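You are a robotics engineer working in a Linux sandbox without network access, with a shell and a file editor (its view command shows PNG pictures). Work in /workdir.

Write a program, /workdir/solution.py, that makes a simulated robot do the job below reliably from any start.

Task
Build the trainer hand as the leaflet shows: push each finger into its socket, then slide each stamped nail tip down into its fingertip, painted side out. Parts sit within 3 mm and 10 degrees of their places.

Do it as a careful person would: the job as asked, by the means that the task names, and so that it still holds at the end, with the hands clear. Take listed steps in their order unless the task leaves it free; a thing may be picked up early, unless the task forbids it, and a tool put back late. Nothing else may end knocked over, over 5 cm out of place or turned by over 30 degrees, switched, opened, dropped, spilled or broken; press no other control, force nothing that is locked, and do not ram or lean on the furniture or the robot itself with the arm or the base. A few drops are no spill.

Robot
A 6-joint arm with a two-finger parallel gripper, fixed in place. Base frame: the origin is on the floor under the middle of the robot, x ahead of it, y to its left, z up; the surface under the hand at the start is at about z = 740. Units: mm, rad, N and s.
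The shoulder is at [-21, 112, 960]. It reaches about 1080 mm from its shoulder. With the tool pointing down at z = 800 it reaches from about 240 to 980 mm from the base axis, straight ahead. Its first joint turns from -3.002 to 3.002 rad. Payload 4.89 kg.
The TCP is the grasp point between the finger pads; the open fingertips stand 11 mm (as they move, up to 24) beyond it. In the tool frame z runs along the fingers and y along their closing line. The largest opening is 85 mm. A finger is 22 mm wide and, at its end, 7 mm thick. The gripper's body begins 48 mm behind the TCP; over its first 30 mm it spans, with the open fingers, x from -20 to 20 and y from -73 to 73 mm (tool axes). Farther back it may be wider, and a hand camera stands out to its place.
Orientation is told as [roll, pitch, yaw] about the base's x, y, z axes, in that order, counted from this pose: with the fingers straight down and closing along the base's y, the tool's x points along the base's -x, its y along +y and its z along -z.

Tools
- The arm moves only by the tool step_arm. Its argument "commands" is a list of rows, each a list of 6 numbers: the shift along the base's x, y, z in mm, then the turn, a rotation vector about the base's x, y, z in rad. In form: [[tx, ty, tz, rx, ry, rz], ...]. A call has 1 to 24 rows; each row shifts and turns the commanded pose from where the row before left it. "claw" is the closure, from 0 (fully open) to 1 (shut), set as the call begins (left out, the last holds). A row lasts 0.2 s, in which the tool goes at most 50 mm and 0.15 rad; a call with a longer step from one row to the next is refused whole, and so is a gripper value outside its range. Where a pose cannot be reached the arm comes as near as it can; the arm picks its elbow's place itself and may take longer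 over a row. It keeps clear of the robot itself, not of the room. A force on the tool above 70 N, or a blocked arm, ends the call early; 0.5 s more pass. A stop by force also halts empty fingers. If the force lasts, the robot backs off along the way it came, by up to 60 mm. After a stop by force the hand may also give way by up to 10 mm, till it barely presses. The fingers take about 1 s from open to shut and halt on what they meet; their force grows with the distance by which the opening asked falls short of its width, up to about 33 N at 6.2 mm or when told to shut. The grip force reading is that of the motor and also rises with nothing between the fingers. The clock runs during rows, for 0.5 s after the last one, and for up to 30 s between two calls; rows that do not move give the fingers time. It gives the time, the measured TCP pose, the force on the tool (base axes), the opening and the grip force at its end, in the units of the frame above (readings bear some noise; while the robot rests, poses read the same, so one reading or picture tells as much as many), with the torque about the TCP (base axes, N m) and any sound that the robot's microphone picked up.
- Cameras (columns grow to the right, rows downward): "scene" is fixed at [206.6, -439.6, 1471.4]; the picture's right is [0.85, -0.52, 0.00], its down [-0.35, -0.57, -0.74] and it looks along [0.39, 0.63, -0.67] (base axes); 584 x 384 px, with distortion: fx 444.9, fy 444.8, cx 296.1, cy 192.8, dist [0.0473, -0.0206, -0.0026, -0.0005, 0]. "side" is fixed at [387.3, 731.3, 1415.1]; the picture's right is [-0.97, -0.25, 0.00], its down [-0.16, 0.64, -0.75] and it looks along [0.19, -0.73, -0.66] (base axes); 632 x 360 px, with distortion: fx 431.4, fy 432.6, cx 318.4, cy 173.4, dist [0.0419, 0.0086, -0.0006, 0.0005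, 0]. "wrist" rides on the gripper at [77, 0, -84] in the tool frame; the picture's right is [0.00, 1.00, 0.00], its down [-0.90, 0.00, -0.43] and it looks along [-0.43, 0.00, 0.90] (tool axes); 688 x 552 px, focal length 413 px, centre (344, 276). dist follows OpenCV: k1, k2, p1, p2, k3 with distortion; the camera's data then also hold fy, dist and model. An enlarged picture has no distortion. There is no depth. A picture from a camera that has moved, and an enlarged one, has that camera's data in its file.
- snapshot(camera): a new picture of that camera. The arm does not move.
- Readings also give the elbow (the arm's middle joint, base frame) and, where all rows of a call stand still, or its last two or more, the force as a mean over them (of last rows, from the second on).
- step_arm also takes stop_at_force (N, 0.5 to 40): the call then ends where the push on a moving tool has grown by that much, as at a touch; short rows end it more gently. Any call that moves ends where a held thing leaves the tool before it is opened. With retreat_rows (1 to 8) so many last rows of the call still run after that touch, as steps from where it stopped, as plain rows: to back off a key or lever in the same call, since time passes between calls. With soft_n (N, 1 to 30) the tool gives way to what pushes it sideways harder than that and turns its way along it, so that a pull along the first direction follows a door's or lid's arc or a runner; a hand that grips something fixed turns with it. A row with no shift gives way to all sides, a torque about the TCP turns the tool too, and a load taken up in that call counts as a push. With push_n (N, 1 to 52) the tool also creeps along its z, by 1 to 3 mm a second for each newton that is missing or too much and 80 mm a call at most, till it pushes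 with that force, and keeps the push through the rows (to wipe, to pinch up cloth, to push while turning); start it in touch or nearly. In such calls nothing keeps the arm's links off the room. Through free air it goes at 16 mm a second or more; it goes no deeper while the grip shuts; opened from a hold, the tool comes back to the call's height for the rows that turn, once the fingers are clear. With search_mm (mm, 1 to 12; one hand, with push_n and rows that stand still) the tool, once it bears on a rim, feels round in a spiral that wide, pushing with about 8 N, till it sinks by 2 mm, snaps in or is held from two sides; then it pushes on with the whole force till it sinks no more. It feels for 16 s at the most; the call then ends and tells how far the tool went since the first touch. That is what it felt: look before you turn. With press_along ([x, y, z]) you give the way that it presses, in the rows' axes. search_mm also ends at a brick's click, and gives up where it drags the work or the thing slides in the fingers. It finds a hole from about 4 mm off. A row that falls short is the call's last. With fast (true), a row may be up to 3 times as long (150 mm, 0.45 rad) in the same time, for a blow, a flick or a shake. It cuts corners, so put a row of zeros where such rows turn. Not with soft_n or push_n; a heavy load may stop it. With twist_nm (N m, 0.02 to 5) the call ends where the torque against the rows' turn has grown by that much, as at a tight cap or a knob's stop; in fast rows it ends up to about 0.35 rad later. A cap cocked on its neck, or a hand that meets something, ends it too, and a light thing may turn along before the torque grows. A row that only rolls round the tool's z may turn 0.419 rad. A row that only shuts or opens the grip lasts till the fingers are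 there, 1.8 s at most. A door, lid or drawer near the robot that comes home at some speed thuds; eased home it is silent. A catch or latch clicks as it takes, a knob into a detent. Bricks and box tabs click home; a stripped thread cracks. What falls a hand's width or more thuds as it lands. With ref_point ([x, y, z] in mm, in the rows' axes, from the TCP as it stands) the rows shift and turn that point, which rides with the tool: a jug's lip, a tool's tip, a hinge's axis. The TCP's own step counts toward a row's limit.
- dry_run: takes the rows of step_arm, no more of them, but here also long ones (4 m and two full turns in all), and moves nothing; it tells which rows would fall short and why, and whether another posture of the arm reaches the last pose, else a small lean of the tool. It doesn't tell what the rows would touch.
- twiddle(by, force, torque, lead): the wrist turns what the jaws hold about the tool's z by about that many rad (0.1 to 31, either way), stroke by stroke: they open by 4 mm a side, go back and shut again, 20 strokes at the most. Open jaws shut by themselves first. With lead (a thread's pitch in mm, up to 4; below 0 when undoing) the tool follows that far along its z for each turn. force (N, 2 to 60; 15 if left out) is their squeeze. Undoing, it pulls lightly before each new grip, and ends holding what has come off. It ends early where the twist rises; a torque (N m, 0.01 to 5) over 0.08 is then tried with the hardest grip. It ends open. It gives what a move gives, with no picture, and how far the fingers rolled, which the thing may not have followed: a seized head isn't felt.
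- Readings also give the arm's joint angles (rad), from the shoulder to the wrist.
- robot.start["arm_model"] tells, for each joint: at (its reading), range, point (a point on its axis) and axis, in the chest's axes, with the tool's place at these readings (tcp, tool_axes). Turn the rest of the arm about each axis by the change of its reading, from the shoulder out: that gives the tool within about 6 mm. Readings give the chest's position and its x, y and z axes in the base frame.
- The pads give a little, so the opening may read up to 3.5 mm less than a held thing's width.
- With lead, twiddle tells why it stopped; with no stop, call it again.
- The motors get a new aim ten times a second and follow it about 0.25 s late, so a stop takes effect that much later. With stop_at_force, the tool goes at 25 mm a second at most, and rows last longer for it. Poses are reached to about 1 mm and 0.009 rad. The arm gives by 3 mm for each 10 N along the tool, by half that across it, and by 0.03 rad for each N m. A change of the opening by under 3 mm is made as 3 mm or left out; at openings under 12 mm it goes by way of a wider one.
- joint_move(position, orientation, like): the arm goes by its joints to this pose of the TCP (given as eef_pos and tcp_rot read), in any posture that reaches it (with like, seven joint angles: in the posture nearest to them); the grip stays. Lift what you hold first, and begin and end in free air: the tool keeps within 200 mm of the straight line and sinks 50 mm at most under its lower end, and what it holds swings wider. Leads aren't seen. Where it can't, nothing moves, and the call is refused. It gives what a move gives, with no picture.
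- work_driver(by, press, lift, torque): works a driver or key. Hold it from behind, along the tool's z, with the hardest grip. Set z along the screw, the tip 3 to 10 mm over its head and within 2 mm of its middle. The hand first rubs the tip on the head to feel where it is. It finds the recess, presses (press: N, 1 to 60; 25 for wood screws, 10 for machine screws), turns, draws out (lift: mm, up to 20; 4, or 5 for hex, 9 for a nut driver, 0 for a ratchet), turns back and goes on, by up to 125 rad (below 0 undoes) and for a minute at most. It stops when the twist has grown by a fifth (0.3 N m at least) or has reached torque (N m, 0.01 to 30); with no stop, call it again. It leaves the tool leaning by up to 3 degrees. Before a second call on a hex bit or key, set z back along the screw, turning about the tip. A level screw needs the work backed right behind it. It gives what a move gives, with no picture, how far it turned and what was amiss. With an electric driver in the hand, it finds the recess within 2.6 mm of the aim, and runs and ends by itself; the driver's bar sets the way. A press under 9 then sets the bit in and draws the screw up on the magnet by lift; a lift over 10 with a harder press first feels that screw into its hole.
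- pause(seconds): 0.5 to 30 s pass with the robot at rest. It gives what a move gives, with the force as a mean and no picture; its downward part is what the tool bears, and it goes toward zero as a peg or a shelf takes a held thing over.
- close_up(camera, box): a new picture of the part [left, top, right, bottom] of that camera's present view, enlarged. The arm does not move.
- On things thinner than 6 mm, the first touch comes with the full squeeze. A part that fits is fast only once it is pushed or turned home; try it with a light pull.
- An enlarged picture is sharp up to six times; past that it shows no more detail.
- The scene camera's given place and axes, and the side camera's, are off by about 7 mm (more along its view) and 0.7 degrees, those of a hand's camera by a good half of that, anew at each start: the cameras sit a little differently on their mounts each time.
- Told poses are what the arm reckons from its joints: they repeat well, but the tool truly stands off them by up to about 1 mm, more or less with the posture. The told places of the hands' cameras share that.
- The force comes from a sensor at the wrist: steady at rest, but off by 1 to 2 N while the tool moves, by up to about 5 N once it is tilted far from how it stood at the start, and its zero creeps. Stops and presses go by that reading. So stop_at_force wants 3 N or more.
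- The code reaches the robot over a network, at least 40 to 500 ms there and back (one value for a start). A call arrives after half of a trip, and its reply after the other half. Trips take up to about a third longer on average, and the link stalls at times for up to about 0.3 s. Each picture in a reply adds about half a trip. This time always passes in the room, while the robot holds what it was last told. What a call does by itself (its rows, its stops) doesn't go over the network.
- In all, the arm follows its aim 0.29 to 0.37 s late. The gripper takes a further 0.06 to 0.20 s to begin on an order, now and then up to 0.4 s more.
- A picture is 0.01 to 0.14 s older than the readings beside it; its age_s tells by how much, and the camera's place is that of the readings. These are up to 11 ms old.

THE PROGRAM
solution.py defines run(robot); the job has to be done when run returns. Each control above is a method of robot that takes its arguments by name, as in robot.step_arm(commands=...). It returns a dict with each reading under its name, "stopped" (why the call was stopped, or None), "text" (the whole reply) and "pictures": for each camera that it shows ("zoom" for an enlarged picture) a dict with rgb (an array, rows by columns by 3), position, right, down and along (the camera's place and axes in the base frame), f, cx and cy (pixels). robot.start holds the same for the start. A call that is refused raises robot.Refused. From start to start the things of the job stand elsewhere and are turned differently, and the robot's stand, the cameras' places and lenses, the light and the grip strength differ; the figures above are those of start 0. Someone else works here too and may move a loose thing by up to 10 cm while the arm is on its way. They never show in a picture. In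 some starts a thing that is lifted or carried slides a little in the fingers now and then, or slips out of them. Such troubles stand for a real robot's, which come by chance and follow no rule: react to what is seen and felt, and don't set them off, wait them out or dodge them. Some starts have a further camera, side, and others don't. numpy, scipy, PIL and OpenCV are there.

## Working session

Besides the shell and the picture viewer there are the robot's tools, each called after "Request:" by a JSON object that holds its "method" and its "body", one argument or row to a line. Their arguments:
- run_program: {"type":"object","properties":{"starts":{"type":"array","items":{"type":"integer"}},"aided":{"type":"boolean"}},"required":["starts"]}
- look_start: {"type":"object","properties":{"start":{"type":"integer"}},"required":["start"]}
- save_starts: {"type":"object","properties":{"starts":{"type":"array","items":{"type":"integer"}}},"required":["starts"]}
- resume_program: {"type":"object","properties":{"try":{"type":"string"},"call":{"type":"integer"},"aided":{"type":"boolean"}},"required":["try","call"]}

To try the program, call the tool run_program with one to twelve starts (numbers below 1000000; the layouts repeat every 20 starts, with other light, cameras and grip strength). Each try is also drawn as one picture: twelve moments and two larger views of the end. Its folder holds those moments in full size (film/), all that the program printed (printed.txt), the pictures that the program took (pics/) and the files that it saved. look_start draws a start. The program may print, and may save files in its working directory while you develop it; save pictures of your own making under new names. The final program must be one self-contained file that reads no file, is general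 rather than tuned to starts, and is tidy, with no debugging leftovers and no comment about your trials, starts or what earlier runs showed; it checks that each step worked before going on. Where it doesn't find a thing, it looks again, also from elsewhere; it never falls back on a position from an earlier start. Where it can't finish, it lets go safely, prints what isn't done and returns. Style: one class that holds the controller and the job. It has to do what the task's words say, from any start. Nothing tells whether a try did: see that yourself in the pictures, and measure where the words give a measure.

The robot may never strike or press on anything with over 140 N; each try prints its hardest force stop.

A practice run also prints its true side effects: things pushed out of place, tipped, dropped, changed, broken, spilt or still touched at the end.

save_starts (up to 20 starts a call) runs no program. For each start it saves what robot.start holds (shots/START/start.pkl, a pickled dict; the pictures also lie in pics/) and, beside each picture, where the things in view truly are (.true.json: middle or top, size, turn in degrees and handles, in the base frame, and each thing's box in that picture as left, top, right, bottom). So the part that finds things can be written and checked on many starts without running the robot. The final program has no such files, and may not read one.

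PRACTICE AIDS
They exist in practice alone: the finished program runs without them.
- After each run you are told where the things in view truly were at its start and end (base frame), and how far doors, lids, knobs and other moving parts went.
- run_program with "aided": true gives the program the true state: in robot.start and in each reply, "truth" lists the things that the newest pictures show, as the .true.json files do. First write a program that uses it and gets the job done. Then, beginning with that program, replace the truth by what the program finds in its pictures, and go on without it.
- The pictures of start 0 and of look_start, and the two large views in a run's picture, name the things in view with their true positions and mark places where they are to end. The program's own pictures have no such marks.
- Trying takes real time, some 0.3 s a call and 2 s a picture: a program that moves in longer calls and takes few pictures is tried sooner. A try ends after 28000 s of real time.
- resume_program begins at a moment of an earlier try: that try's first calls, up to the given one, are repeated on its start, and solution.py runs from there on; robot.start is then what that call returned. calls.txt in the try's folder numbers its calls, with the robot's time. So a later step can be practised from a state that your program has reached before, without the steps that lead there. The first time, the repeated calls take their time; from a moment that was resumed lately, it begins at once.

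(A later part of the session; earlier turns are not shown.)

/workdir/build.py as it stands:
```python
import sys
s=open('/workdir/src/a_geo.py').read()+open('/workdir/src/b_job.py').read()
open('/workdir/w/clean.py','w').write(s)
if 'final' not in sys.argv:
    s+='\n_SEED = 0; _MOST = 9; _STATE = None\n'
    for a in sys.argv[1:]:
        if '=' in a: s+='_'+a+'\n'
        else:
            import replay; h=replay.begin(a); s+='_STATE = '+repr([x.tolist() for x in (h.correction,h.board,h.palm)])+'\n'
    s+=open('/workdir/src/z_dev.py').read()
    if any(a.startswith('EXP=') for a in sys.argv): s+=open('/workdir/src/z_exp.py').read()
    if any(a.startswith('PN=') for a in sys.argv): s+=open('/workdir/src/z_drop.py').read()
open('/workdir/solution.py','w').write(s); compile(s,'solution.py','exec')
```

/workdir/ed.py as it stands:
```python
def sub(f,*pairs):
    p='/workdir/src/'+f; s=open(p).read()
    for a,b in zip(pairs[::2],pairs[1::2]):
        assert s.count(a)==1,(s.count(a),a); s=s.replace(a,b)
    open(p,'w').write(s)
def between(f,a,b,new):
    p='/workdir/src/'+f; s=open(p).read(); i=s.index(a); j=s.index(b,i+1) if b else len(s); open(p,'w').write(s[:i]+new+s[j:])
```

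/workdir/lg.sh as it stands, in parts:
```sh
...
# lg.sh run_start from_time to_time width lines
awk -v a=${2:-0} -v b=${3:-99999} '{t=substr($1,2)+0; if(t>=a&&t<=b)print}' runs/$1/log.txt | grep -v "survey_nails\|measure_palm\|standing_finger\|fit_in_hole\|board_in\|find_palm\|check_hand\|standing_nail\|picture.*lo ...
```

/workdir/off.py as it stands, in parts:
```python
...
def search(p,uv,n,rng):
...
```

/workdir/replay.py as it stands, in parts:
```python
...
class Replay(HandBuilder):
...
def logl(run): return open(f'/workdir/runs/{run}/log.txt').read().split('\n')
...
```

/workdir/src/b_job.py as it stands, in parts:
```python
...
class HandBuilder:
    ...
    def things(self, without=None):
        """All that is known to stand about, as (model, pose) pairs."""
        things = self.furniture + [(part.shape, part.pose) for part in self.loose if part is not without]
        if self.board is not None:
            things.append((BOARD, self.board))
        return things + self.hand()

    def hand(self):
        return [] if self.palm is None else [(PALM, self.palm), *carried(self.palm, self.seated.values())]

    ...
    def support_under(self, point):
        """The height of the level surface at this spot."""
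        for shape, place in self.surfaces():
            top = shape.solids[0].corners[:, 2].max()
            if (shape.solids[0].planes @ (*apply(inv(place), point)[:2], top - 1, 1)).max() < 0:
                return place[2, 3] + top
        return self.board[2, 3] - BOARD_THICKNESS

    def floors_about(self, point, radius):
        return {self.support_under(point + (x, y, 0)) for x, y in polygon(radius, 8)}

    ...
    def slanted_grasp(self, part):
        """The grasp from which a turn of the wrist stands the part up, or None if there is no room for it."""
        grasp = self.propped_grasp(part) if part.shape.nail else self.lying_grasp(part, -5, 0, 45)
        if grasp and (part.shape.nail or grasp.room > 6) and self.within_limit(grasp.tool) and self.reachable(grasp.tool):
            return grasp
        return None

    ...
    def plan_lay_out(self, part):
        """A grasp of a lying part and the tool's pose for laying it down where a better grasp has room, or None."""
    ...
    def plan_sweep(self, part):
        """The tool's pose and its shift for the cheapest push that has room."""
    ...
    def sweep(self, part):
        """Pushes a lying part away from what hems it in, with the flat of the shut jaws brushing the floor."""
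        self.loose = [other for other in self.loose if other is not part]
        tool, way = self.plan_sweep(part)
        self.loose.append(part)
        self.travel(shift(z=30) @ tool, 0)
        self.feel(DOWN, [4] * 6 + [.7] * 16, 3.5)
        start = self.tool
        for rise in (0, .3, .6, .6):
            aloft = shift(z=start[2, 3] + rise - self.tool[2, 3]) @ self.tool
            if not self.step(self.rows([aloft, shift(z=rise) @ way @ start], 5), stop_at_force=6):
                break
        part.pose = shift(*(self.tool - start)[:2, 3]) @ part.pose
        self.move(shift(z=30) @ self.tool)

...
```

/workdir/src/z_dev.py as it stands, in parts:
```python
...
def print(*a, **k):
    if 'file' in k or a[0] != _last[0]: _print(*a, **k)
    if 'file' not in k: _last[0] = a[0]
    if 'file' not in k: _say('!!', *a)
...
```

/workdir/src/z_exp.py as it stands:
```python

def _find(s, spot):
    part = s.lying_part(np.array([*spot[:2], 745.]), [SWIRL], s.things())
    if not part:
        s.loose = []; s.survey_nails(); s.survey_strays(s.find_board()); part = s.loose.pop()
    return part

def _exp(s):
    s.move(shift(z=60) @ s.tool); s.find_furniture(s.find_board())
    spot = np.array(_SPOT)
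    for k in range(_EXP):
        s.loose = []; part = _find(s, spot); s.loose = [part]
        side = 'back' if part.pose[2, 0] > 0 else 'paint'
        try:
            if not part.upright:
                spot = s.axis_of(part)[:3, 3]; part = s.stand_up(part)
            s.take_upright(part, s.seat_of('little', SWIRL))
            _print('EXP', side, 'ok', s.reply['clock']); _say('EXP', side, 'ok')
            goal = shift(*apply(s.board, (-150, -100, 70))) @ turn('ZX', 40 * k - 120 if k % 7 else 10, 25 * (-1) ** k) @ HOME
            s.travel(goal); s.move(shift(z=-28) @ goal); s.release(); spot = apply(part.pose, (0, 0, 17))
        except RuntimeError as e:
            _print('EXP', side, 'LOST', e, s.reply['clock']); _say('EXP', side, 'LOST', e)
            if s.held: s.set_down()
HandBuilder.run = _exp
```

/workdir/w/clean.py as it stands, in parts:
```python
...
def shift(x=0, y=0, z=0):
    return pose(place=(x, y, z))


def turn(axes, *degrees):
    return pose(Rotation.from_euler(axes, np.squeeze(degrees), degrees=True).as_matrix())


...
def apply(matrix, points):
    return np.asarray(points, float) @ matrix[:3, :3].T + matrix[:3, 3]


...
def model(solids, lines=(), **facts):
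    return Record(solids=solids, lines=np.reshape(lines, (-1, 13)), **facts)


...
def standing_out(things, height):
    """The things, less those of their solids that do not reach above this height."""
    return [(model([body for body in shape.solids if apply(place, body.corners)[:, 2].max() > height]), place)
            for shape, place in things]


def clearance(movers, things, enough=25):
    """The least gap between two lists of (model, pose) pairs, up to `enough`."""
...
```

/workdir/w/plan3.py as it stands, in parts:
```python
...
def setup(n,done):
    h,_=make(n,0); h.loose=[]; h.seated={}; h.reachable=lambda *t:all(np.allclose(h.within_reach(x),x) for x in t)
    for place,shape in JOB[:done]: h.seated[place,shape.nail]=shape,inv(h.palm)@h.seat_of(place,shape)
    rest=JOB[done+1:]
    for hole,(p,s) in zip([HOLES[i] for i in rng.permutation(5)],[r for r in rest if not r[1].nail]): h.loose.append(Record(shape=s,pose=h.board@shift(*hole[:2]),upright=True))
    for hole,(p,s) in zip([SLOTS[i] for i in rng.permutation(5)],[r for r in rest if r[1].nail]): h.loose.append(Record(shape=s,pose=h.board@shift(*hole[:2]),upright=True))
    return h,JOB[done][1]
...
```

```bash
cd /workdir; cat replay.py; head -32 runs/034_start50/log.txt | cut -c1-170
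```

```text
import sys,re; sys.path.insert(0,'/workdir'); sys.path.insert(0,'/workdir/w')
from clean import *
import pickle,glob,time,os
np.set_printoptions(precision=2,suppress=True,linewidth=190)
def pk(run,k):
    p=pickle.load(open(f'/workdir/runs/{run}/v{k:03d}.pkl','rb')); p['rgb']=cv2.imdecode(p['rgb'],1); return p
class R:
    Refused=KeyError; start=pickle.load(open('/workdir/shots/0/start.pkl','rb'))
class Replay(HandBuilder):
    def __init__(s,run): super().__init__(R()); s.run_=run; s.next=0; s.views=[]
    def get(s,k):
        p=pk(s.run_,k); v=make_view(p,s.correction,p['opening'],s.tint); v.rgb=p['rgb']; s.tool=v.tool; s.opening=p['opening']; s.views.append(v); return v
    def picture(s,*a,**k): s.next+=1; return s.get(s.next-1)
    look=picture
    def move(s,*a,**k): pass
    travel=set_jaws=ease=move
def logl(run): return open(f'/workdir/runs/{run}/log.txt').read().split('\n')
def begin(run):
    L=logl(run); old=[l for l in L if 'fit find_board' in l]
    if old: k=int(re.search(r'\[(\d+)\] \[',old[0][6:]).group(1))
    else:
        i=next(i for i,l in enumerate(L) if 'best find_palm' in l); k=int(re.search(r'picture (\d+)',[l for l in L[:i] if ' picture ' in l][-1]).group(1))
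    h=Replay(run); v=h.get(k); h.aim_by_pads(v); h.board,ok=h.board_in(v,748); h.find_furniture(v); h.find_palm(v); h.p0=h.palm; h.next=k+1
    h.check_hand(h.calibrate(v)); h.overview=v; return h
[4] picture 0 look [ 597.04   49.29 1153.75]
[4]    best aim_by_pads  [-3.29  0.28 -1.46] 0.75
[4]    fit board_in  [0] [-0.04 -0.16  2.21 -0.05] 0.73 816
[9] picture 1 look [593.15  51.34 961.55]
[16] picture 2 look [593.1  115.25 961.78]
[20] picture 3 look [ 540.34   87.11 1026.91]
[20]    fit calibrate  [1, 2, 3] [ 0.61 -0.39  0.34 -0.03] 0.61 370
[23] picture 4 calibrate [ 540.34   87.13 1026.91]
[23]    fit aim_camera  [0, 1, 2, 3, 4] [ 0.29 -0.01 -0.05 -0.06 -0.12  0.01 -0.02 -0.17  0.73 -0.05] 0.74 741
[23]    fit aim_camera  [0, 1, 2, 3, 4] [ 0.07  0.01  0.03  0.   -0.02  0.03 -0.   -0.01  0.   -0.04] 0.74 742
[23]    fit calibrate  [0, 1, 2, 3] [ 1.08 -0.74 -0.69 -0.06] 0.73 1289
[27] picture 5 look [ 459.24 -117.19  892.43]
[27]    best fit_in_hole blue swirl nail tip [572.24 -32.11 745.46] 0.88
[27]    best fit_in_hole blue swirl nail tip [572.39 -74.31 746.06] 0.58
[27]    best fit_in_hole blue swirl nail tip [572.39 -74.31 746.06] 0.58
[27]    best fit_in_hole blue swirl nail tip [ 572.47 -116.31  745.21] 0.88
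[27]    best fit_in_hole blue swirl nail tip [ 572.65 -158.46  744.89] 0.76
[27]    best fit_in_hole blue swirl nail tip [ 572.72 -200.55  745.26] 0.9
[31] picture 6 look [500.61 278.17 967.13]
[33] picture 7 look [621.06 278.29 977.69]
[33]    fit standing_finger medium finger [6, 7] [ 0.01 -0.01  0.12 -0.08] 0.7 81
[33]    fit standing_finger little finger [6, 7] [-0.    0.02  0.04  0.08] 0.66 60
[33]    fit standing_finger medium finger [6, 7] [-0.01 -0.    0.07  0.14] 0.69 74
[33]    fit standing_finger long finger [6, 7] [0.01 0.   0.02 0.18] 0.68 88
[37] picture 8 look [744.51 330.71 900.8 ]
[39] picture 9 look [743.78 420.11 890.07]
[39]    best lying_part thumb [644.05 293.54 756.88] 0.62
[39]    fit lying_part thumb [8, 9] [-0.03  0.02 -0.01 -0.05 -0.13  0.32] 0.61 61
[39] survey [594.14  78.13 747.09] 0.1 [594.29  73.49 747.3 ] 0.1 [('thumb', [64.0, 252.0, 10.0], 70, 1, 1.0)] missing []
[46] picture 10 take_upright [574.9  193.69 869.12]
[46]    fit take_upright medium finger [10] [-0.09  0.01 -0.05 -0.75] 0.59 21
[51]    feel 5 None [574.74 195.21 832.01] [0.1, 0.0, 0.9] 28.0 foot 
```

```bash
cd /workdir; python - <<'E'
s=open('replay.py').read()
a=s.index("    L=logl(run); old"); b=s.index("    h=Replay(run)")
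s=s[:a]+"    k=int(re.search(r'fit aim_camera  \\[(\\d+)','\\n'.join(logl(run))).group(1))\n"+s[b:]
open('replay.py','w').write(s)
E
python build.py 034_start50 SEED=9 && grep "^_STATE" solution.py | cut -c1-100
```

```text
_STATE = [[[0.999977066504813, 0.0019805754306041648, -0.0064764021951092664, -2.921072404198455], [
```

Request:
{"method": "resume_program", "body": {
  "try": "034_start50",
  "call": 381
}}

```text
start 50: the program ran to its end; ended at 938 s after 105 calls; force stops 0; side effects: none; picture: runs/035_start50/film.png
truly, at the start (base frame, mm): trainer long finger middle [575.0, 364.0, 798.0], turned -76.0 degrees; trainer thumb middle [655.0, 324.0, 758.0], turned 160.0 degrees; trainer medium finger middle [575.0, 280.0, 791.0], turned -112.0 degrees; trainer little finger middle [575.0, 238.0, 784.0], turned -82.0 degrees; trainer medium finger middle [575.0, 196.0, 791.0], turned -65.0 degrees; blue swirl nail tip middle [573.0, -31.0, 765.0], turned -90.0 degrees; white snowflake nail tip middle [573.0, -73.0, 765.0], turned -90.0 degrees; blue swirl nail tip middle [573.0, -115.0, 765.0], turned -90.0 degrees; teal penguin nail tip middle [573.0, -157.0, 765.0], turned -90.0 degrees; blue swirl nail tip middle [573.0, -199.0, 765.0], turned -90.0 degrees; trainer palm middle [595.0, 81.0, 798.0], turned -90.0 degrees; blue parts board middle [595.0, 80.0, 752.0], turned -90.0 degrees
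truly, at the end (base frame, mm): trainer long finger middle [595.0, 88.0, 882.0], turned -90.0 degrees; trainer thumb middle [595.0, 145.0, 829.0], turned -90.0 degrees; trainer medium finger middle [595.0, 63.0, 875.0], turned -90.0 degrees; trainer little finger middle [595.0, 37.0, 868.0], turned -90.0 degrees; trainer medium finger middle [595.0, 114.0, 875.0], turned -90.0 degrees; blue swirl nail tip middle [590.0, 36.0, 906.0], turned -90.0 degrees; white snowflake nail tip middle [590.0, 63.0, 920.0], turned -90.0 degrees; blue swirl nail tip middle [590.0, 114.0, 920.0], turned -90.0 degrees; teal penguin nail tip middle [590.0, 145.0, 862.0], turned -90.0 degrees; blue swirl nail tip middle [589.0, 89.0, 934.0], turned -90.0 degrees; trainer palm middle [595.0, 81.0, 798.0], turned -90.0 degrees; blue parts board middle [595.0, 80.0, 752.0], turned -90.0 degrees
clock 938.0 real 1275 cpu 17 pictures 19
```

```bash
cd /workdir; grep "text\|sweep\|feel\|grasped\|STOP\|lying_part" runs/035_start50/log.txt | sed 's/the force on the tool changed by as much as was asked; the commanded pose now lies on the row.s line, as far along as the tool got/F/' | cut -c1-230 | head -24
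```

```text
[764]    best lying_part blue swirl nail tip [587.38 -36.66 749.53] 0.8
[764]    fit lying_part blue swirl nail tip [3, 4] [-0.   -0.    0.   -0.    0.01] 0.8 67
[764] sweep [604.72 -23.37 771.11] [-0.08  0.3  -0.95] [-0.25  0.92  0.31] [ 24.94 -93.09   0.  ]
[779]    feel 3.5 stopped in row 19: F [604.77 -23.13 771.43] [-0.5, 0.0, 1.5] 0.0 foot 
[781]    text [607.37 -32.23 771.53] [-0.3, -0.2, 0.8] clock: 780.9 eef_pos: [607.7, -31.2, 771.5] tcp_rot: [0.312, 0.002, 0.258] wrist_force: [-0.3, -0.2, 0.8] ft_torque: [0.0, -0.01, 0.01] opening: 0.0 grasp_force: 22.7 joint an
[783]    text [611.27 -45.63 772.33] [-0.1, 0.3, 0.7] clock: 782.7 eef_pos: [611.6, -44.6, 772.3] tcp_rot: [0.31, 0.002, 0.258] wrist_force: [-0.1, 0.3, 0.7] ft_torque: [-0.08, 0.01, 0.0] opening: 0.0 grasp_force: 22.9 joint angle
[784]    text [612.17 -53.03 771.33] [-0.4, 0.0, 0.8] clock: 784.3 eef_pos: [612.5, -52.0, 771.3] tcp_rot: [0.312, 0.002, 0.258] wrist_force: [-0.4, 0.0, 0.8] ft_torque: [-0.01, -0.04, -0.02] opening: 0.0 grasp_force: 22.6 joint a
[786]    text [616.37 -65.83 772.23] [-0.2, 0.0, 0.6] clock: 786.1 eef_pos: [616.7, -64.8, 772.2] tcp_rot: [0.312, 0.002, 0.258] wrist_force: [-0.2, 0.0, 0.6] ft_torque: [-0.02, -0.01, -0.01] opening: 0.0 grasp_force: 22.5 joint a
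[788]    text [616.17 -65.63 801.93] [0.0, 0.1, 0.2] clock: 787.5 eef_pos: [616.5, -64.6, 801.9] tcp_rot: [0.31, 0.002, 0.258] wrist_force: [0.0, 0.1, 0.2] mean force: [-0.28, 0.3, 0.77] ft_torque: [-0.04, 0.02, -0.02] opening: 0.
[792]    best lying_part blue swirl nail tip [591.52 -75.3  749.08] 0.81
[792]    fit lying_part blue swirl nail tip [5, 6] [-0.01 -0.    0.01 -0.01  0.1 ] 0.81 67
[792] sweep [604.   -97.27 770.23] [ 0.  0. -1.] [0.5  0.87 0.  ] [24.2  41.91  0.  ]
[804]    feel 3.5 stopped in row 15: F [604.41 -97.49 771.25] [-0.5, -0.4, 1.4] 0.0 foot 
[807]    text [623.41 -63.29 772.55] [-0.6, -0.2, 2.6] clock: 807.0 eef_pos: [623.7, -62.3, 772.5] tcp_rot: [0.002, 0.0, -0.522] wrist_force: [-0.6, -0.2, 2.6] ft_torque: [0.05, -0.02, 0.01] opening: 0.0 grasp_force: 24.5 joint an
[808]    text [624.11 -62.49 771.35] [-0.1, 0.5, 2.8] clock: 808.4 eef_pos: [624.4, -61.5, 771.3] tcp_rot: [0.002, -0.002, -0.524] wrist_force: [-0.1, 0.5, 2.8] ft_torque: [0.02, 0.04, 0.02] opening: 0.0 grasp_force: 24.2 joint an
[810]    text [627.51 -57.29 771.25] [-0.7, -0.1, 0.9] clock: 810.0 eef_pos: [627.8, -56.3, 771.2] tcp_rot: [0.002, -0.002, -0.524] wrist_force: [-0.7, -0.1, 0.9] ft_torque: [0.05, -0.1, 0.02] opening: 0.0 grasp_force: 24.6 joint 
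[811]    text [628.41 -56.29 771.45] [-0.5, -0.3, 0.6] clock: 811.1 eef_pos: [628.7, -55.3, 771.4] tcp_rot: [0.0, -0.002, -0.524] wrist_force: [-0.5, -0.3, 0.6] ft_torque: [0.05, -0.08, 0.01] opening: 0.0 grasp_force: 25.4 joint a
[812]    text [628.01 -56.19 801.45] [-0.3, 0.2, 0.3] clock: 812.4 eef_pos: [628.3, -55.2, 801.4] tcp_rot: [0.0, -0.002, -0.524] wrist_force: [-0.3, 0.2, 0.3] mean force: [-0.7, 0.28, 0.68] ft_torque: [-0.02, -0.04, 0.0] opening: 
[817]    best lying_part blue swirl nail tip [605.98 -37.35 749.2 ] 0.81
[817]    fit lying_part blue swirl nail tip [7, 8] [ 0.   -0.    0.01 -0.    0.12] 0.81 66
[832]    feel 3.5 stopped in row 20: F [623.32 -32.9  769.99] [-0.1, 0.0, 2.0] 41.3 foot 
[835] grasped blue swirl nail tip 33.9 34 [ 0.72  0.41 -2.82]
[846]    feel 4 stopped in row 15: F [ 506.22 -130.1   770.89] [-0.7, 0.4, 1.8] 33.9 foot [ 489.32 -136.33  749.18]
[856]    best lying_part blue swirl nail tip [ 489.45 -136.8   740.84] 0.78
```

```bash
cd /workdir; python - <<'E'
from ed import *
sub('b_job.py', "way @ start], 5), stop_at_force=6):", "way @ start], 5), stop_at_force=8):")
E
python build.py PN=.6 PF=.25 MOST=3
```

```text
(no output)
```

Request:
{"method": "run_program", "body": {
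  "starts": [56,57,58,59,60,61,62,63]
}}

```text
start 56: the program ran to its end; ended at 609 s after 328 calls; force stops 0; side effects: none; picture: runs/036_start56/film.png
truly, at the start (base frame, mm): trainer long finger middle [625.0, 364.0, 798.0], turned -76.0 degrees; trainer thumb middle [690.0, 320.0, 758.0], turned 27.0 degrees; trainer medium finger middle [625.0, 280.0, 791.0], turned -112.0 degrees; trainer little finger middle [625.0, 238.0, 784.0], turned -82.0 degrees; trainer medium finger middle [625.0, 196.0, 791.0], turned -65.0 degrees; blue swirl nail tip middle [623.0, -31.0, 765.0], turned -90.0 degrees; white snowflake nail tip middle [623.0, -73.0, 765.0], turned -90.0 degrees; blue swirl nail tip middle [623.0, -115.0, 765.0], turned -90.0 degrees; teal penguin nail tip middle [623.0, -157.0, 765.0], turned -90.0 degrees; blue swirl nail tip middle [623.0, -199.0, 765.0], turned -90.0 degrees
truly, at the end (base frame, mm): trainer long finger middle [646.0, 88.0, 882.0], turned -90.0 degrees; trainer thumb middle [646.0, 144.0, 829.0], turned -90.0 degrees; trainer medium finger middle [645.0, 63.0, 875.0], turned -90.0 degrees; trainer little finger middle [646.0, 37.0, 868.0], turned -90.0 degrees; trainer medium finger middle [645.0, 114.0, 875.0], turned -90.0 degrees; blue swirl nail tip middle [640.0, 114.0, 920.0], turned -89.0 degrees; white snowflake nail tip middle [639.0, 63.0, 920.0], turned -90.0 degrees; blue swirl nail tip middle [640.0, 88.0, 934.0], turned -91.0 degrees; teal penguin nail tip middle [640.0, 144.0, 862.0], turned -90.0 degrees; blue swirl nail tip middle [640.0, 37.0, 906.0], turned -90.0 degrees; trainer palm middle [645.0, 81.0, 798.0], turned -90.0 degrees; blue parts board middle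 [645.0, 80.0, 752.0], turned -90.0 degrees
DROP long f [-22. 283.  36.]
Setback: slip
DROP blue s [ -22. -112.   35.]
DROP blue s [ -23. -195.   35.]
clock 609.0 real 851 cpu 33 pictures 61

start 57: the program ran to its end; ended at 812 s after 379 calls; force stops 0; side effects: none; picture: runs/036_start57/film.png
truly, at the start (base frame, mm): trainer long finger middle [575.0, 314.0, 798.0], turned -76.0 degrees; trainer thumb middle [617.0, 336.0, 758.0], turned -137.0 degrees; trainer medium finger middle [575.0, 230.0, 791.0], turned -112.0 degrees; trainer little finger middle [575.0, 188.0, 784.0], turned -82.0 degrees; trainer medium finger middle [575.0, 146.0, 791.0], turned -65.0 degrees; blue swirl nail tip middle [573.0, -81.0, 765.0], turned -90.0 degrees
truly, at the end (base frame, mm): trainer long finger middle [595.0, 38.0, 882.0], turned -90.0 degrees; trainer thumb middle [595.0, 94.0, 829.0], turned -90.0 degrees; trainer medium finger middle [595.0, 12.0, 875.0], turned -91.0 degrees; trainer little finger middle [595.0, -14.0, 868.0], turned -90.0 degrees; trainer medium finger middle [595.0, 64.0, 875.0], turned -90.0 degrees; blue swirl nail tip middle [590.0, 63.0, 920.0], turned -90.0 degrees; white snowflake nail tip middle [590.0, 12.0, 920.0], turned -91.0 degrees; blue swirl nail tip middle [576.0, -56.0, 750.0], turned -86.0 degrees; teal penguin nail tip middle [590.0, 94.0, 862.0], turned -90.0 degrees; blue swirl nail tip middle [589.0, 38.0, 934.0], turned -90.0 degrees; trainer palm middle [595.0, 31.0, 798.0], turned -90.0 degrees; blue parts board middle [595.0, 30.0, 752.0], turned -90.0 degrees
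DROP teal p [ -22. -237.   35.]
Setback: slip
DROP blue s [ -8. -32. 210.]
Setback: the blue swirl nail tip is not where it was put
Setback: there is no room to take the blue swirl nail tip
Not done: the blue swirl nail tip (little)
clock 811.6 real 1111 cpu 93 pictures 87

start 58: the program ran to its end; ended at 808 s after 418 calls; force stops 0; side effects: none; picture: runs/036_start58/film.png
truly, at the start (base frame, mm): trainer long finger middle [725.0, 364.0, 798.0], turned -76.0 degrees; trainer thumb middle [806.0, 334.0, 758.0], turned 137.0 degrees; trainer medium finger middle [725.0, 280.0, 791.0], turned -112.0 degrees; trainer little finger middle [725.0, 238.0, 784.0], turned -82.0 degrees; trainer medium finger middle [725.0, 196.0, 791.0], turned -65.0 degrees; blue swirl nail tip middle [723.0, -31.0, 765.0], turned -90.0 degrees; white snowflake nail tip middle [723.0, -73.0, 765.0], turned -90.0 degrees; blue swirl nail tip middle [723.0, -115.0, 765.0], turned -90.0 degrees; teal penguin nail tip middle [723.0, -157.0, 765.0], turned -90.0 degrees; blue swirl nail tip middle [723.0, -199.0, 765.0], turned -90.0 degrees; trainer palm middle [745.0, 81.0, 798.0], turned -90.0 degrees; blue parts board middle [745.0, 80.0, 752.0], turned -90.0 degrees
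truly, at the end (base frame, mm): trainer long finger middle [745.0, 88.0, 882.0], turned -91.0 degrees; trainer thumb middle [746.0, 144.0, 829.0], turned -90.0 degrees; trainer medium finger middle [745.0, 62.0, 875.0], turned -90.0 degrees; trainer little finger middle [745.0, 37.0, 868.0], turned -90.0 degrees; trainer medium finger middle [745.0, 114.0, 875.0], turned -90.0 degrees; blue swirl nail tip middle [740.0, 113.0, 920.0], turned -90.0 degrees; white snowflake nail tip middle [739.0, 62.0, 920.0], turned -91.0 degrees; blue swirl nail tip middle [740.0, 37.0, 906.0], turned -91.0 degrees; teal penguin nail tip middle [741.0, 144.0, 862.0], turned -90.0 degrees; blue swirl nail tip middle [739.0, 88.0, 934.0], turned -91.0 degrees; trainer palm middle [745.0, 81.0, 798.0], turned -90.0 degrees; blue parts board middle [745.0, 80.0, 752.0], turned -90.0 degrees
DROP medium [-20. 116.  36.]
Setback: slip
DROP long f [-21. 284.  36.]
DROP teal p [ -22. -236.   35.]
Setback: the blue swirl nail tip slipped out of the jaws
clock 807.8 real 1105 cpu 44 pictures 80

start 59: the program ran to its end; ended at 732 s after 399 calls; force stops 0; side effects: none; picture: runs/036_start59/film.png
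truly, at the start (base frame, mm): trainer long finger middle [575.0, 264.0, 798.0], turned -76.0 degrees; trainer thumb middle [516.0, 96.0, 758.0], turned 160.0 degrees; trainer medium finger middle [575.0, 180.0, 791.0], turned -112.0 degrees; trainer little finger middle [575.0, 138.0, 784.0], turned -82.0 degrees; trainer medium finger middle [575.0, 96.0, 791.0], turned -65.0 degrees; blue swirl nail tip middle [573.0, -131.0, 765.0], turned -90.0 degrees; white snowflake nail tip middle [573.0, -173.0, 765.0], turned -90.0 degrees; blue swirl nail tip middle [573.0, -215.0, 765.0], turned -90.0 degrees; teal penguin nail tip middle [573.0, -257.0, 765.0], turned -90.0 degrees; blue swirl nail tip middle [573.0, -299.0, 765.0], turned -90.0 degrees; trainer palm middle [595.0, -19.0, 798.0], turned -90.0 degrees; blue parts board middle [595.0, -20.0, 752.0], turned -90.0 degrees
truly, at the end (base frame, mm): trainer long finger middle [595.0, -12.0, 882.0], turned -90.0 degrees; trainer thumb middle [595.0, 44.0, 829.0], turned -90.0 degrees; trainer medium finger middle [595.0, -38.0, 875.0], turned -90.0 degrees; trainer little finger middle [595.0, -64.0, 868.0], turned -90.0 degrees; trainer medium finger middle [595.0, 13.0, 875.0], turned -91.0 degrees; blue swirl nail tip middle [589.0, -64.0, 906.0], turned -91.0 degrees; white snowflake nail tip middle [590.0, -38.0, 920.0], turned -90.0 degrees; blue swirl nail tip middle [590.0, 14.0, 920.0], turned -91.0 degrees; teal penguin nail tip middle [589.0, 44.0, 862.0], turned -90.0 degrees; blue swirl nail tip middle [590.0, -13.0, 934.0], turned -90.0 degrees; trainer palm middle [595.0, -19.0, 798.0], turned -90.0 degrees; blue parts board middle [595.0, -20.0, 752.0], turned -90.0 degrees
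DROP medium [ -4.  54. 136.]
Setback: slip
DROP thumb [-89.  87.  54.]
DROP blue s [-14. -38. 211.]
clock 731.9 real 991 cpu 45 pictures 76

start 60: the program ran to its end; ended at 866 s after 496 calls; force stops 0; side effects: none; picture: runs/036_start60/film.png
truly, at the start (base frame, mm): trainer long finger middle [575.0, 364.0, 798.0], turned -76.0 degrees; trainer thumb middle [531.0, 339.0, 758.0], turned -51.0 degrees; trainer medium finger middle [575.0, 280.0, 791.0], turned -112.0 degrees; trainer little finger middle [575.0, 238.0, 784.0], turned -82.0 degrees; trainer medium finger middle [575.0, 196.0, 791.0], turned -65.0 degrees; blue swirl nail tip middle [573.0, -31.0, 765.0], turned -90.0 degrees; white snowflake nail tip middle [573.0, -73.0, 765.0], turned -90.0 degrees; blue swirl nail tip middle [573.0, -115.0, 765.0], turned -90.0 degrees; teal penguin nail tip middle [573.0, -157.0, 765.0], turned -90.0 degrees; blue swirl nail tip middle [573.0, -199.0, 765.0], turned -90.0 degrees; trainer palm middle [595.0, 81.0, 798.0], turned -90.0 degrees; blue parts board middle [595.0, 80.0, 752.0], turned -90.0 degrees
truly, at the end (base frame, mm): trainer long finger middle [596.0, 88.0, 882.0], turned -90.0 degrees; trainer thumb middle [596.0, 144.0, 829.0], turned -89.0 degrees; trainer medium finger middle [596.0, 63.0, 875.0], turned -90.0 degrees; trainer little finger middle [596.0, 37.0, 868.0], turned -90.0 degrees; trainer medium finger middle [596.0, 114.0, 875.0], turned -90.0 degrees; blue swirl nail tip middle [590.0, 114.0, 920.0], turned -90.0 degrees; white snowflake nail tip middle [590.0, 62.0, 920.0], turned -90.0 degrees; blue swirl nail tip middle [590.0, 88.0, 934.0], turned -89.0 degrees; teal penguin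 nail tip middle [590.0, 145.0, 862.0], turned -89.0 degrees; blue swirl nail tip middle [590.0, 36.0, 906.0], turned -90.0 degrees; trainer palm middle [595.0, 81.0, 798.0], turned -90.0 degrees; blue parts board middle [595.0, 80.0, 752.0], turned -90.0 degrees; trainer hand leaflet middle [862.0, 113.0, 873.0], turned -80.0 degrees
Setback: the thumb slipped out of the jaws
DROP medium [ -4.  26. 211.]
Setback: slip
DROP teal p [ -23. -236.   80.]
DROP blue s [ -23. -279.  115.]
clock 865.5 real 1141 cpu 54 pictures 90

start 61: the program ran to its end; ended at 1257 s after 642 calls; force stops 0; side effects: none; picture: runs/036_start61/film.png
truly, at the start (base frame, mm): trainer long finger middle [625.0, 314.0, 798.0], turned -76.0 degrees; trainer thumb middle [705.0, 307.0, 758.0], turned -74.0 degrees; trainer medium finger middle [625.0, 230.0, 791.0], turned -112.0 degrees; trainer little finger middle [625.0, 188.0, 784.0], turned -82.0 degrees; trainer medium finger middle [625.0, 146.0, 791.0], turned -65.0 degrees; blue swirl nail tip middle [623.0, -81.0, 765.0], turned -90.0 degrees; white snowflake nail tip middle [623.0, -123.0, 765.0], turned -90.0 degrees; blue swirl nail tip middle [623.0, -165.0, 765.0], turned -90.0 degrees; teal penguin nail tip middle [623.0, -207.0, 765.0], turned -90.0 degrees; blue swirl nail tip middle [623.0, -249.0, 765.0], turned -90.0 degrees
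truly, at the end (base frame, mm): trainer long finger middle [646.0, 38.0, 882.0], turned -90.0 degrees; trainer thumb middle [646.0, 94.0, 829.0], turned -90.0 degrees; trainer medium finger middle [646.0, 12.0, 875.0], turned -90.0 degrees; trainer little finger middle [645.0, -13.0, 868.0], turned -90.0 degrees; trainer medium finger middle [646.0, 63.0, 875.0], turned -90.0 degrees; blue swirl nail tip middle [640.0, 63.0, 920.0], turned -90.0 degrees; white snowflake nail tip middle [640.0, 12.0, 920.0], turned -90.0 degrees; blue swirl nail tip middle [640.0, 38.0, 934.0], turned -90.0 degrees; teal penguin nail tip middle [640.0, 94.0, 862.0], turned -90.0 degrees; blue swirl nail tip middle [640.0, -14.0, 906.0], turned -90.0 degrees; trainer palm middle [645.0, 31.0, 798.0], turned -90.0 degrees; blue parts board middle [645.0, 30.0, 752.0], turned -90.0 degrees
DROP thumb [-15. 219. 176.]
Setback: slip
Setback: the thumb is no longer where it was
DROP blue s [ -23. -110.   35.]
Setback: slip
Setback: the blue swirl nail tip slipped out of the jaws
DROP blue s [ -13. -115.  209.]
Setback: slip
Setback: the blue swirl nail tip is not where it was put
clock 1257.3 real 1644 cpu 81 pictures 122

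start 62: the program ran to its end; ended at 692 s after 375 calls; force stops 0; side effects: none; picture: runs/036_start62/film.png
truly, at the start (base frame, mm): trainer long finger middle [575.0, 414.0, 798.0], turned -76.0 degrees; trainer thumb middle [519.0, 344.0, 758.0], turned -134.0 degrees; trainer medium finger middle [575.0, 330.0, 791.0], turned -112.0 degrees; trainer little finger middle [575.0, 288.0, 784.0], turned -82.0 degrees; trainer medium finger middle [575.0, 246.0, 791.0], turned -65.0 degrees; blue swirl nail tip middle [573.0, 19.0, 765.0], turned -90.0 degrees; white snowflake nail tip middle [573.0, -23.0, 765.0], turned -90.0 degrees; blue swirl nail tip middle [573.0, -65.0, 765.0], turned -90.0 degrees; teal penguin nail tip middle [573.0, -107.0, 765.0], turned -90.0 degrees; blue swirl nail tip middle [573.0, -149.0, 765.0], turned -90.0 degrees; trainer palm middle [595.0, 131.0, 798.0], turned -90.0 degrees; blue parts board middle [595.0, 130.0, 752.0], turned -90.0 degrees; trainer hand leaflet middle [863.0, 81.0, 873.0], turned -102.0 degrees
truly, at the end (base frame, mm): trainer long finger middle [595.0, 138.0, 882.0], turned -91.0 degrees; trainer thumb middle [595.0, 194.0, 829.0], turned -88.0 degrees; trainer medium finger middle [595.0, 164.0, 875.0], turned -90.0 degrees; trainer little finger middle [595.0, 86.0, 868.0], turned -90.0 degrees; trainer medium finger middle [596.0, 112.0, 875.0], turned -90.0 degrees; blue swirl nail tip middle [589.0, 163.0, 920.0], turned -90.0 degrees; white snowflake nail tip middle [590.0, 112.0, 920.0], turned -90.0 degrees; blue swirl nail tip middle [590.0, 138.0, 934.0], turned -90.0 degrees; teal penguin nail tip middle [590.0, 194.0, 862.0], turned -88.0 degrees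; blue swirl nail tip middle [590.0, 86.0, 906.0], turned -90.0 degrees; trainer palm middle [595.0, 131.0, 798.0], turned -90.0 degrees; blue parts board middle [595.0, 130.0, 752.0], turned -90.0 degrees; trainer hand leaflet middle [863.0, 81.0, 873.0], turned -102.0 degrees
DROP medium [-10.  76. 135.]
Setback: slip
DROP thumb [-54. 192.  54.]
DROP blue s [ -6.  33. 181.]
clock 691.7 real 964 cpu 51 pictures 76

start 63: the program ran to its end; ended at 832 s after 456 calls; force stops 0; side effects: none; picture: runs/036_start63/film.png
truly, at the start (base frame, mm): trainer long finger middle [575.0, 464.0, 798.0], turned -76.0 degrees; trainer thumb middle [615.0, 440.0, 758.0], turned -162.0 degrees; trainer medium finger middle [575.0, 380.0, 791.0], turned -112.0 degrees; trainer little finger middle [575.0, 338.0, 784.0], turned -82.0 degrees; trainer medium finger middle [575.0, 296.0, 791.0], turned -65.0 degrees; blue swirl nail tip middle [573.0, 69.0, 765.0], turned -90.0 degrees; white snowflake nail tip middle [573.0, 27.0, 765.0], turned -90.0 degrees; blue swirl nail tip middle [573.0, -15.0, 765.0], turned -90.0 degrees; teal penguin nail tip middle [573.0, -57.0, 765.0], turned -90.0 degrees; blue swirl nail tip middle [573.0, -99.0, 765.0], turned -90.0 degrees; trainer palm middle [595.0, 181.0, 798.0], turned -90.0 degrees; blue parts board middle [595.0, 180.0, 752.0], turned -90.0 degrees; trainer hand leaflet middle [877.0, 197.0, 873.0], turned -98.0 degrees
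truly, at the end (base frame, mm): trainer long finger middle [596.0, 188.0, 882.0], turned -91.0 degrees; trainer thumb middle [596.0, 244.0, 829.0], turned -90.0 degrees; trainer medium finger middle [595.0, 162.0, 875.0], turned -90.0 degrees; trainer little finger middle [596.0, 137.0, 868.0], turned -90.0 degrees; trainer medium finger middle [596.0, 214.0, 875.0], turned -90.0 degrees; blue swirl nail tip middle [590.0, 137.0, 906.0], turned -90.0 degrees; white snowflake nail tip middle [590.0, 162.0, 920.0], turned -90.0 degrees; blue swirl nail tip middle [590.0, 214.0, 920.0], turned -90.0 degrees; teal penguin nail tip middle [591.0, 245.0, 862.0], turned -89.0 degrees; blue swirl nail tip middle [590.0, 188.0, 934.0], turned -89.0 degrees; trainer palm middle [595.0, 181.0, 798.0], turned -90.0 degrees; blue parts board middle [595.0, 180.0, 752.0], turned -90.0 degrees; trainer hand leaflet middle [877.0, 197.0, 873.0], turned -98.0 degrees
DROP little [-20. 157.  37.]
Setback: slip
Setback: the blue swirl nail tip slipped out of the jaws
DROP blue s [ -23. -194.   35.]
Setback: slip
DROP teal p [ -23. -237.   79.]
clock 831.9 real 1084 cpu 51 pictures 101
```

```bash
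cd /workdir; grep "!!\|survey \[\|sweep\|grasped\|STOP\|SLID\|text" runs/036_start57/log.txt | cut -c1-200 | tail -26 | head -18; for r in 58 60 61 63; do echo == $r; grep "!!\|survey \[.*(\|sweep\|STOP" runs/036_start$r/log.txt | cut -c1-190 | sed 's/; the commanded pose is now the measured one//' | head -24; done
```

```text
[429] grasped teal penguin nail tip 3.3 3.1 [ 0.43  0.5  -0.49]
[433] !! DROP teal penguin nail tip [ -21.91 -236.88   34.78]
[433] !! Setback: slip
[448] survey [595.53  29.49 747.82] -0.2 [595.47  24.03 748.06] -0.2 [] missing []
[465] grasped teal penguin nail tip 3.3 3.1 [-0.39  0.01  0.44]
[513] grasped blue swirl nail tip 3.3 3.1 [ 0.19 -0.66 -0.21]
[520] !! DROP blue swirl nail tip [ -8.45 -32.2  209.56]
[520] !! Setback: slip
[543] survey [595.86  29.58 747.82] -0.2 [595.33  23.92 748.04] -0.3 [('blue s', [-17.0, -62.0, 16.0], 176, 2, -1.0)] missing []
[558] grasped blue swirl nail tip 3.3 3.1 [ 0.52 -0.11  0.08]
[598] grasped white snowflake nail tip 3.3 3.1 [ 0.5  -0.43 -0.4 ]
[622] sweep [563.14 -25.43 782.73] [ 0.    0.57 -0.82] [0.   0.82 0.57] [ -0.   -69.77   0.  ]
[648]    text [562.87 -95.86 784.07] [-1.6, 2.4, -1.1] clock: 648.4 eef_pos: [562.3, -95.6, 784.0] tcp_rot: [0.611, 0.002, -0.004] wrist_force: [-1.6, 2.4, -1.1] ft_torque: [-0.2, -0.16, -0.15] openin
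[653] !! Setback: the blue swirl nail tip is not where it was put
[676] survey [595.93  29.38 747.82] -0.2 [595.79  23.83 747.74] -0.4 [('blue s', [-19.0, -86.0, 2.0], -177, -1, 1.0)] missing []
[676] !! Setback: there is no room to take the blue swirl nail tip
[701] survey [595.7   29.45 747.82] -0.2 [595.71  23.87 747.75] -0.4 [('blue s', [-18.0, -86.0, 0.0], -177, -2, 1.0)] missing []
[701] !! Setback: there is no room to take the blue swirl nail tip
== 58
[41] survey [746.12  80.64 748.11] -0.1 [746.06  75.51 748.29] -0.1 [('thumb', [66.0, 260.0, 10.0], 47, 1, 1.0)] missing []
[60] !! DROP medium finger [-20.35 115.58  36.05]
[60] !! Setback: slip
[83] survey [746.28  80.46 748.11] -0.1 [746.19  75.47 748.08] -0.1 [('thumb', [66.0, 260.0, 10.0], 47, 1, 1.0)] missing []
[284] !! DROP long finger [-20.66 283.56  36.2 ]
[284] !! Setback: slip
[491] !! DROP teal penguin nail tip [ -21.67 -236.44   34.7 ]
[491] !! Setback: slip
[567] STOP stopped in row 3: the held thing left the tool [ 723.42 -114.81  824.89] 0.0 [0.4, 0.2, -0.3]
[567] !! Setback: the blue swirl nail tip slipped out of the jaws
[588] survey [746.33  80.76 748.11] -0.1 [746.31  75.54 747.88] -0.4 [('blue s', [-32.0, -195.0, 11.0], -180, 0, 1.0)] missing []
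== 60
[37] survey [596.13  81.18 747.99] 0.0 [596.05  76.07 748.12] 0.0 [('thumb', [-70.0, 254.0, 10.0], -141, 0, 1.0)] missing []
[99] STOP stopped in row 16: the held thing left the tool; the commanded pose is now the measured on [461.75 296.92 879.57] 0.0 [-0.2, 0.2, 0.5]
[99] !! Setback: the thumb slipped out of the jaws
[121] survey [596.19  81.4  747.99] 0.0 [595.96  76.27 748.04] 0.1 [('thumb', [-124.0, 201.0, 3.0], -27, 1, -0.0)] missing []
[311] !! DROP medium finger [ -3.72  25.68 210.56]
[311] !! Setback: slip
[333] survey [596.34  81.18 747.99] 0.0 [596.14  75.68 747.74] 0.0 [('medium', [136.0, 111.0, 2.0], -80, 0, 1.0)] missing []
[333] sweep [728.26 258.91 763.13] [ 0.  0. -1.] [0. 1. 0.] [ -0.   -86.79   0.  ]
[587] !! DROP teal penguin nail tip [ -23.35 -236.26   79.88]
[587] !! Setback: slip
[736] !! DROP blue swirl nail tip [ -23.21 -279.42  115.  ]
[736] !! Setback: slip
[757] survey [596.51  81.46 747.99] 0.0 [596.05  76.09 748.35] 0.4 [('blue s', [-13.0, -279.0, 13.0], -6, -1, -1.0)] missing []
== 61
[42] survey [643.8   30.61 747.99] -0.0 [643.82  25.58 748.05] -0.0 [('thumb', [52.0, 275.0, 10.0], -165, 1, 1.0)] missing []
[204] !! DROP thumb [-15.43 218.56 175.79]
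[204] !! Setback: slip
[228] survey [643.84  30.99 747.99] -0.0 [644.08  25.37 747.61] -0.1 [('thumb', [20.0, 273.0, 11.0], 61, 1, -0.0)] missing []
[284] !! Setback: the thumb is no longer where it was
[310] survey [643.88  30.92 747.99] -0.0 [643.79  25.56 747.46] -0.0 [('thumb', [-106.0, 290.0, 3.0], 91, 1, -0.0)] missing []
[588] !! DROP blue swirl nail tip [ -22.81 -110.38   34.55]
[588] !! Setback: slip
[606] survey [643.94  30.81 747.99] -0.0 [643.6   25.61 747.95] -0.4 [('blue s', [-22.0, -118.0, 20.0], -92, 55, 0.0)] missing []
[714] STOP stopped in row 3: the held thing left the tool [ 622.4  -164.28  825.22] 0.0 [1.0, 0.4, 0.4]
[714] !! Setback: the blue swirl nail tip slipped out of the jaws
[737] survey [644.04  30.77 747.99] -0.0 [643.87  25.38 748.05] -0.6 [('blue s', [-35.0, -191.0, 8.0], 149, -34, 0.8)] missing []
[758] !! DROP blue swirl nail tip [ -13.01 -115.22  209.01]
[758] !! Setback: slip
[786] survey [643.94  30.82 747.99] -0.0 [643.89  25.05 748.  ] -0.5 [('blue s', [-35.0, -191.0, 9.0], 149, -34, 0.8), ('blue s', [11.0, -111.0, 2.0], -53, 3, -1.0)] missing []
[786] sweep [ 627.88 -144.77  782.13] [ 0.  0. -1.] [0.71 0.71 0.  ] [-44.21 -44.21   0.  ]
[807] !! Setback: the blue swirl nail tip is not where it was put
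[834] survey [643.93  30.9  747.99] -0.0 [643.98  25.44 748.09] -0.6 [('blue s', [-43.0, -198.0, 2.0], 110, -1, 1.0), ('blue s', [11.0, -111.0, 2.0], -53, 3, -1.0)] missing []
[834] sweep [ 597.43 -140.35  771.13] [ 0.  0. -1.] [0. 1. 0.] [  -0. -150.    0.]
[864] sweep [ 612.17 -296.38  763.13] [ 0.  0. -1.] [-1.  0.  0.] [-59.4   0.    0. ]
[1072] sweep [654.46 -67.3  770.67] [-0.15  0.55 -0.82] [-0.21  0.79  0.57] [  27.38 -102.18    0.  ]
[1106] sweep [ 653.54 -132.31  771.13] [ 0.  0. -1.] [0.71 0.71 0.  ] [21.35 21.35  0.  ]
== 63
[40] survey [596.14 180.6  748.86] 0.0 [596.   175.77 748.83] 0.0 [('thumb', [18.0, 268.0, 10.0], 108, 1, 1.0)] missing []
[320] !! DROP little finger [-19.94 157.48  37.18]
[320] !! Setback: slip
[401] STOP stopped in row 5: the held thing left the tool [ 575.93   89.64 1000.74] 0.0 [1.0, 0.8, -0.4]
[401] !! Setback: the blue swirl nail tip slipped out of the jaws
[440] survey [596.38 180.42 748.86] 0.0 [596.14 175.61 748.43] 0.0 [('blue s', [-184.0, -216.0, -7.0], -77, 1, -1.0)] missing []
[458] !! DROP blue swirl nail tip [ -22.84 -194.18   35.13]
[458] !! Setback: slip
[501] survey [596.5  180.64 748.86] 0.0 [596.23 175.82 748.51] 0.1 [('blue s', [-185.0, -216.0, -7.0], -78, 2, -1.0)] missing []
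[558] !! DROP teal penguin nail tip [ -22.63 -236.8    79.17]
[558] !! Setback: slip
[594] survey [596.4  180.44 748.86] 0.1 [596.31 175.63 748.54] 0.1 [('blue s', [-184.0, -215.0, -8.0], -78, 1, -1.0)] missing []
```

```bash
cd /workdir; cat w/plan3.py; python - <<'E'
from ed import *
between('b_job.py', "        shape = part.shape\n        bodies = [[(model([body]), place)]", "            floors = self.floors_about(end[:3, 3], shape.half[1])",
'''        shape, ground = part.shape, frame[2, 3]
        bodies = [[(model([body]), place)] for other, place in standing_out(self.things(), self.board[2, 3] - 2)
                  for body in other.solids if apply(place, body.corners)[:, 2].max() > ground + 2
                  or clearance([(shape, shift(z=-4) @ part.pose)], [(model([body]), place)]) > 0]
        gaps = [min(clearance([(shape, part.pose)], body) - .5, 5) for body in bodies]
        for length in range(5, 150, 5):
            end = frame @ shift(length)
            moved = shift(z=min(0, self.support_under(end[:3, 3]) - ground)) @ end @ inv(frame) @ part.pose
            if any(clearance([(shape, moved)], body, 5) < gap for body, gap in zip(bodies, gaps)):
                break
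''')
E
sed -n '/def way_out/,/def pushes/p' src/b_job.py
```

```text
from plan import *
import time,sys
rng=np.random.default_rng(int(sys.argv[1]))
def setup(n,done):
    h,_=make(n,0); h.loose=[]; h.seated={}; h.reachable=lambda *t:all(np.allclose(h.within_reach(x),x) for x in t)
    for place,shape in JOB[:done]: h.seated[place,shape.nail]=shape,inv(h.palm)@h.seat_of(place,shape)
    rest=JOB[done+1:]
    for hole,(p,s) in zip([HOLES[i] for i in rng.permutation(5)],[r for r in rest if not r[1].nail]): h.loose.append(Record(shape=s,pose=h.board@shift(*hole[:2]),upright=True))
    for hole,(p,s) in zip([SLOTS[i] for i in rng.permutation(5)],[r for r in rest if r[1].nail]): h.loose.append(Record(shape=s,pose=h.board@shift(*hole[:2]),upright=True))
    return h,JOB[done][1]
for k in range(int(sys.argv[2])):
    n=int(rng.integers(20)); done=int(rng.integers(10)); h,shape=setup(n,done)
    while True:
        lean=shape.nail and rng.random()<.3
        if lean:
            side=rng.choice([-1,1]); yaw=rng.uniform(-35,35)+(180 if side<0 else 0); slope=rng.uniform(21,35); x=-20+13*side; y=rng.uniform(-290,-100)
            F=h.board@shift(x,y,11)@turn('z',yaw)@turn('y',slope)@shift(11/np.sin(np.radians(slope))-17+2.5,0,1.9)
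            P=F@turn('ZYZ',rng.choice([0,180]),90,rng.choice([0,180]))@shift(z=-17)
        else:
            x,y=rng.uniform(-70,70),(rng.uniform(-310,110) if shape.nail else rng.uniform(-100,300))
            c=apply(h.board,(x,y,0)); fl=h.support_under(c)
            if len(h.floors_about(c,shape.top/2*.5))>1: continue
            P=shift(c[0],c[1],fl+shape.half[0]+.1)@turn('ZYZ',rng.uniform(0,360),90,rng.choice([0,180]))@shift(z=-shape.top/2)
        if clearance([(shape,shift(z=.6)@P)],h.things())>0: break
    part=Record(shape=shape,pose=P,upright=False); h.loose.append(part); t=time.time()
    out='direct' if h.slanted_grasp(part) else 'lay' if h.plan_lay_out(part) else None
    if not out:
        h.loose.pop()
        try:
            tool,way=h.plan_sweep(part); out=f'sweep {way[:2,3]} tool z {tool[:3,2]}'
        except RuntimeError: out='NONE'
    print(n,done,shape.name[:6],'lean' if lean else 'flat',apply(inv(h.board)@P,(0,0,shape.top/2)).round(),round(heading(P[:,2])),round(np.degrees(np.arcsin(P[2,2]))),out,round(time.time()-t,1),flush=True)
    def way_out(self, part, frame):
        """How far to push a lying part along the frame's x, and whether it then lies in the open."""
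        shape, ground = part.shape, frame[2, 3]
        bodies = [[(model([body]), place)] for other, place in standing_out(self.things(), self.board[2, 3] - 2)
                  for body in other.solids if apply(place, body.corners)[:, 2].max() > ground + 2
                  or clearance([(shape, shift(z=-4) @ part.pose)], [(model([body]), place)]) > 0]
        gaps = [min(clearance([(shape, part.pose)], body) - .5, 5) for body in bodies]
        for length in range(5, 150, 5):
            end = frame @ shift(length)
            moved = shift(z=min(0, self.support_under(end[:3, 3]) - ground)) @ end @ inv(frame) @ part.pose
            if any(clearance([(shape, moved)], body, 5) < gap for body, gap in zip(bodies, gaps)):
                break
            floors = self.floors_about(end[:3, 3], shape.half[1])
            rise = max(floors) + shape.half[0] - end[2, 3]
            across = Record(shape=shape, pose=end @ shift(0, -shape.top / 2, rise) @ turn('ZY', 90, 90))
            if length > 15 and len(floors) == 1 and self.lying_grasp(across, *self.ways_to_take(across)[0]).room > 5:
                return length, True
        return min(length - 5, 25), False

    def pushes(self, part):
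```

```bash
cd /workdir; python - <<'E'
from ed import *
between('b_job.py', "        shape, ground = part.shape, frame[2, 3]\n", "        gaps = [min(clearance([(shape, part.pose)], body) - .5, 5)",
'''        shape, ground = part.shape, frame[2, 3]
        bodies = [[(model([body]), place)] for other, place in standing_out(self.things(), min(ground, self.board[2, 3]) + 2)
                  for body in other.solids if apply(place, body.corners)[:, 2].max() > ground + 2
                  or clearance([(shape, shift(z=-4) @ part.pose)], [(model([body]), place)]) > 0]
''')
E
python build.py; cat > w/plan4.py <<'E'
import sys; sys.argv=['',0,0]
exec(open('/workdir/w/plan3.py').read())
for n,done,x,y,yaw in [(17,9,-17,-62,176),(17,7,-17,-62,176),(17,5,-17,-62,176),(17,9,-30,-30,20),(17,9,-30,-10,90),(17,9,30,-30,90),(17,9,32,10,30),(17,6,-32,50,60),(17,6,-35,20,0),(17,8,10,-55,100),(17,8,0,-50,10)]:
    h,shape=setup(n,done); c=apply(h.board,(x,y,0)); fl=h.support_under(c)
    P=shift(c[0],c[1],fl+shape.half[0]+.1)@turn('ZYZ',yaw,90,0)@shift(z=-shape.top/2)
    part=Record(shape=shape,pose=P,upright=False); h.loose.append(part); t=time.time()
    out='direct' if h.slanted_grasp(part) else 'lay' if h.plan_lay_out(part) else None
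    if not out:
        h.loose.pop()
        try:
            tool,way=h.plan_sweep(part); out=f'sweep {way[:2,3]} tool z {tool[:3,2]}'
        except RuntimeError: out='NONE'
    print(done,x,y,yaw,round(clearance([(shape,shift(z=.6)@P)],h.hand()),1),out,round(time.time()-t,1),flush=True)
E
cd w; python plan4.py
```

```text
9 -17 -62 176 0.7 sweep [ 87.  -50.2] tool z [-0.5  0.3 -0.8] 8.6
7 -17 -62 176 0.7 sweep [ 87.  -50.2] tool z [-0.5  0.3 -0.8] 8.4
5 -17 -62 176 0.7 sweep [ 87.  -50.2] tool z [-0.5  0.3 -0.8] 8.3
9 -30 -30 20 -0.6 sweep [-49.1 -85.1] tool z [ 0.3  0.5 -0.8] 8.6
9 -30 -10 90 0.7 sweep [ 0.  45.3] tool z [ 0.3 -0.  -0.9] 20.1
9 30 -30 90 0.7 sweep [ 24.8 -92.6] tool z [-0.1  0.6 -0.8] 17.9
9 32 10 30 -0.6 sweep [  32.9 -122.6] tool z [-0.4  0.2 -0.9] 18.0
6 -32 50 60 0.7 sweep [-87.1  50.3] tool z [ 0.5 -0.3 -0.8] 7.6
6 -35 20 0 0.7 sweep [-91.5 -91.5] tool z [ 0.4  0.4 -0.8] 6.9
8 10 -55 100 0.7 sweep [-86.8 -23.3] tool z [-0.2  0.6 -0.8] 8.2
8 0 -50 10 0.7 sweep [-86.9 -23.3] tool z [-0.2  0.6 -0.8] 17.3
```

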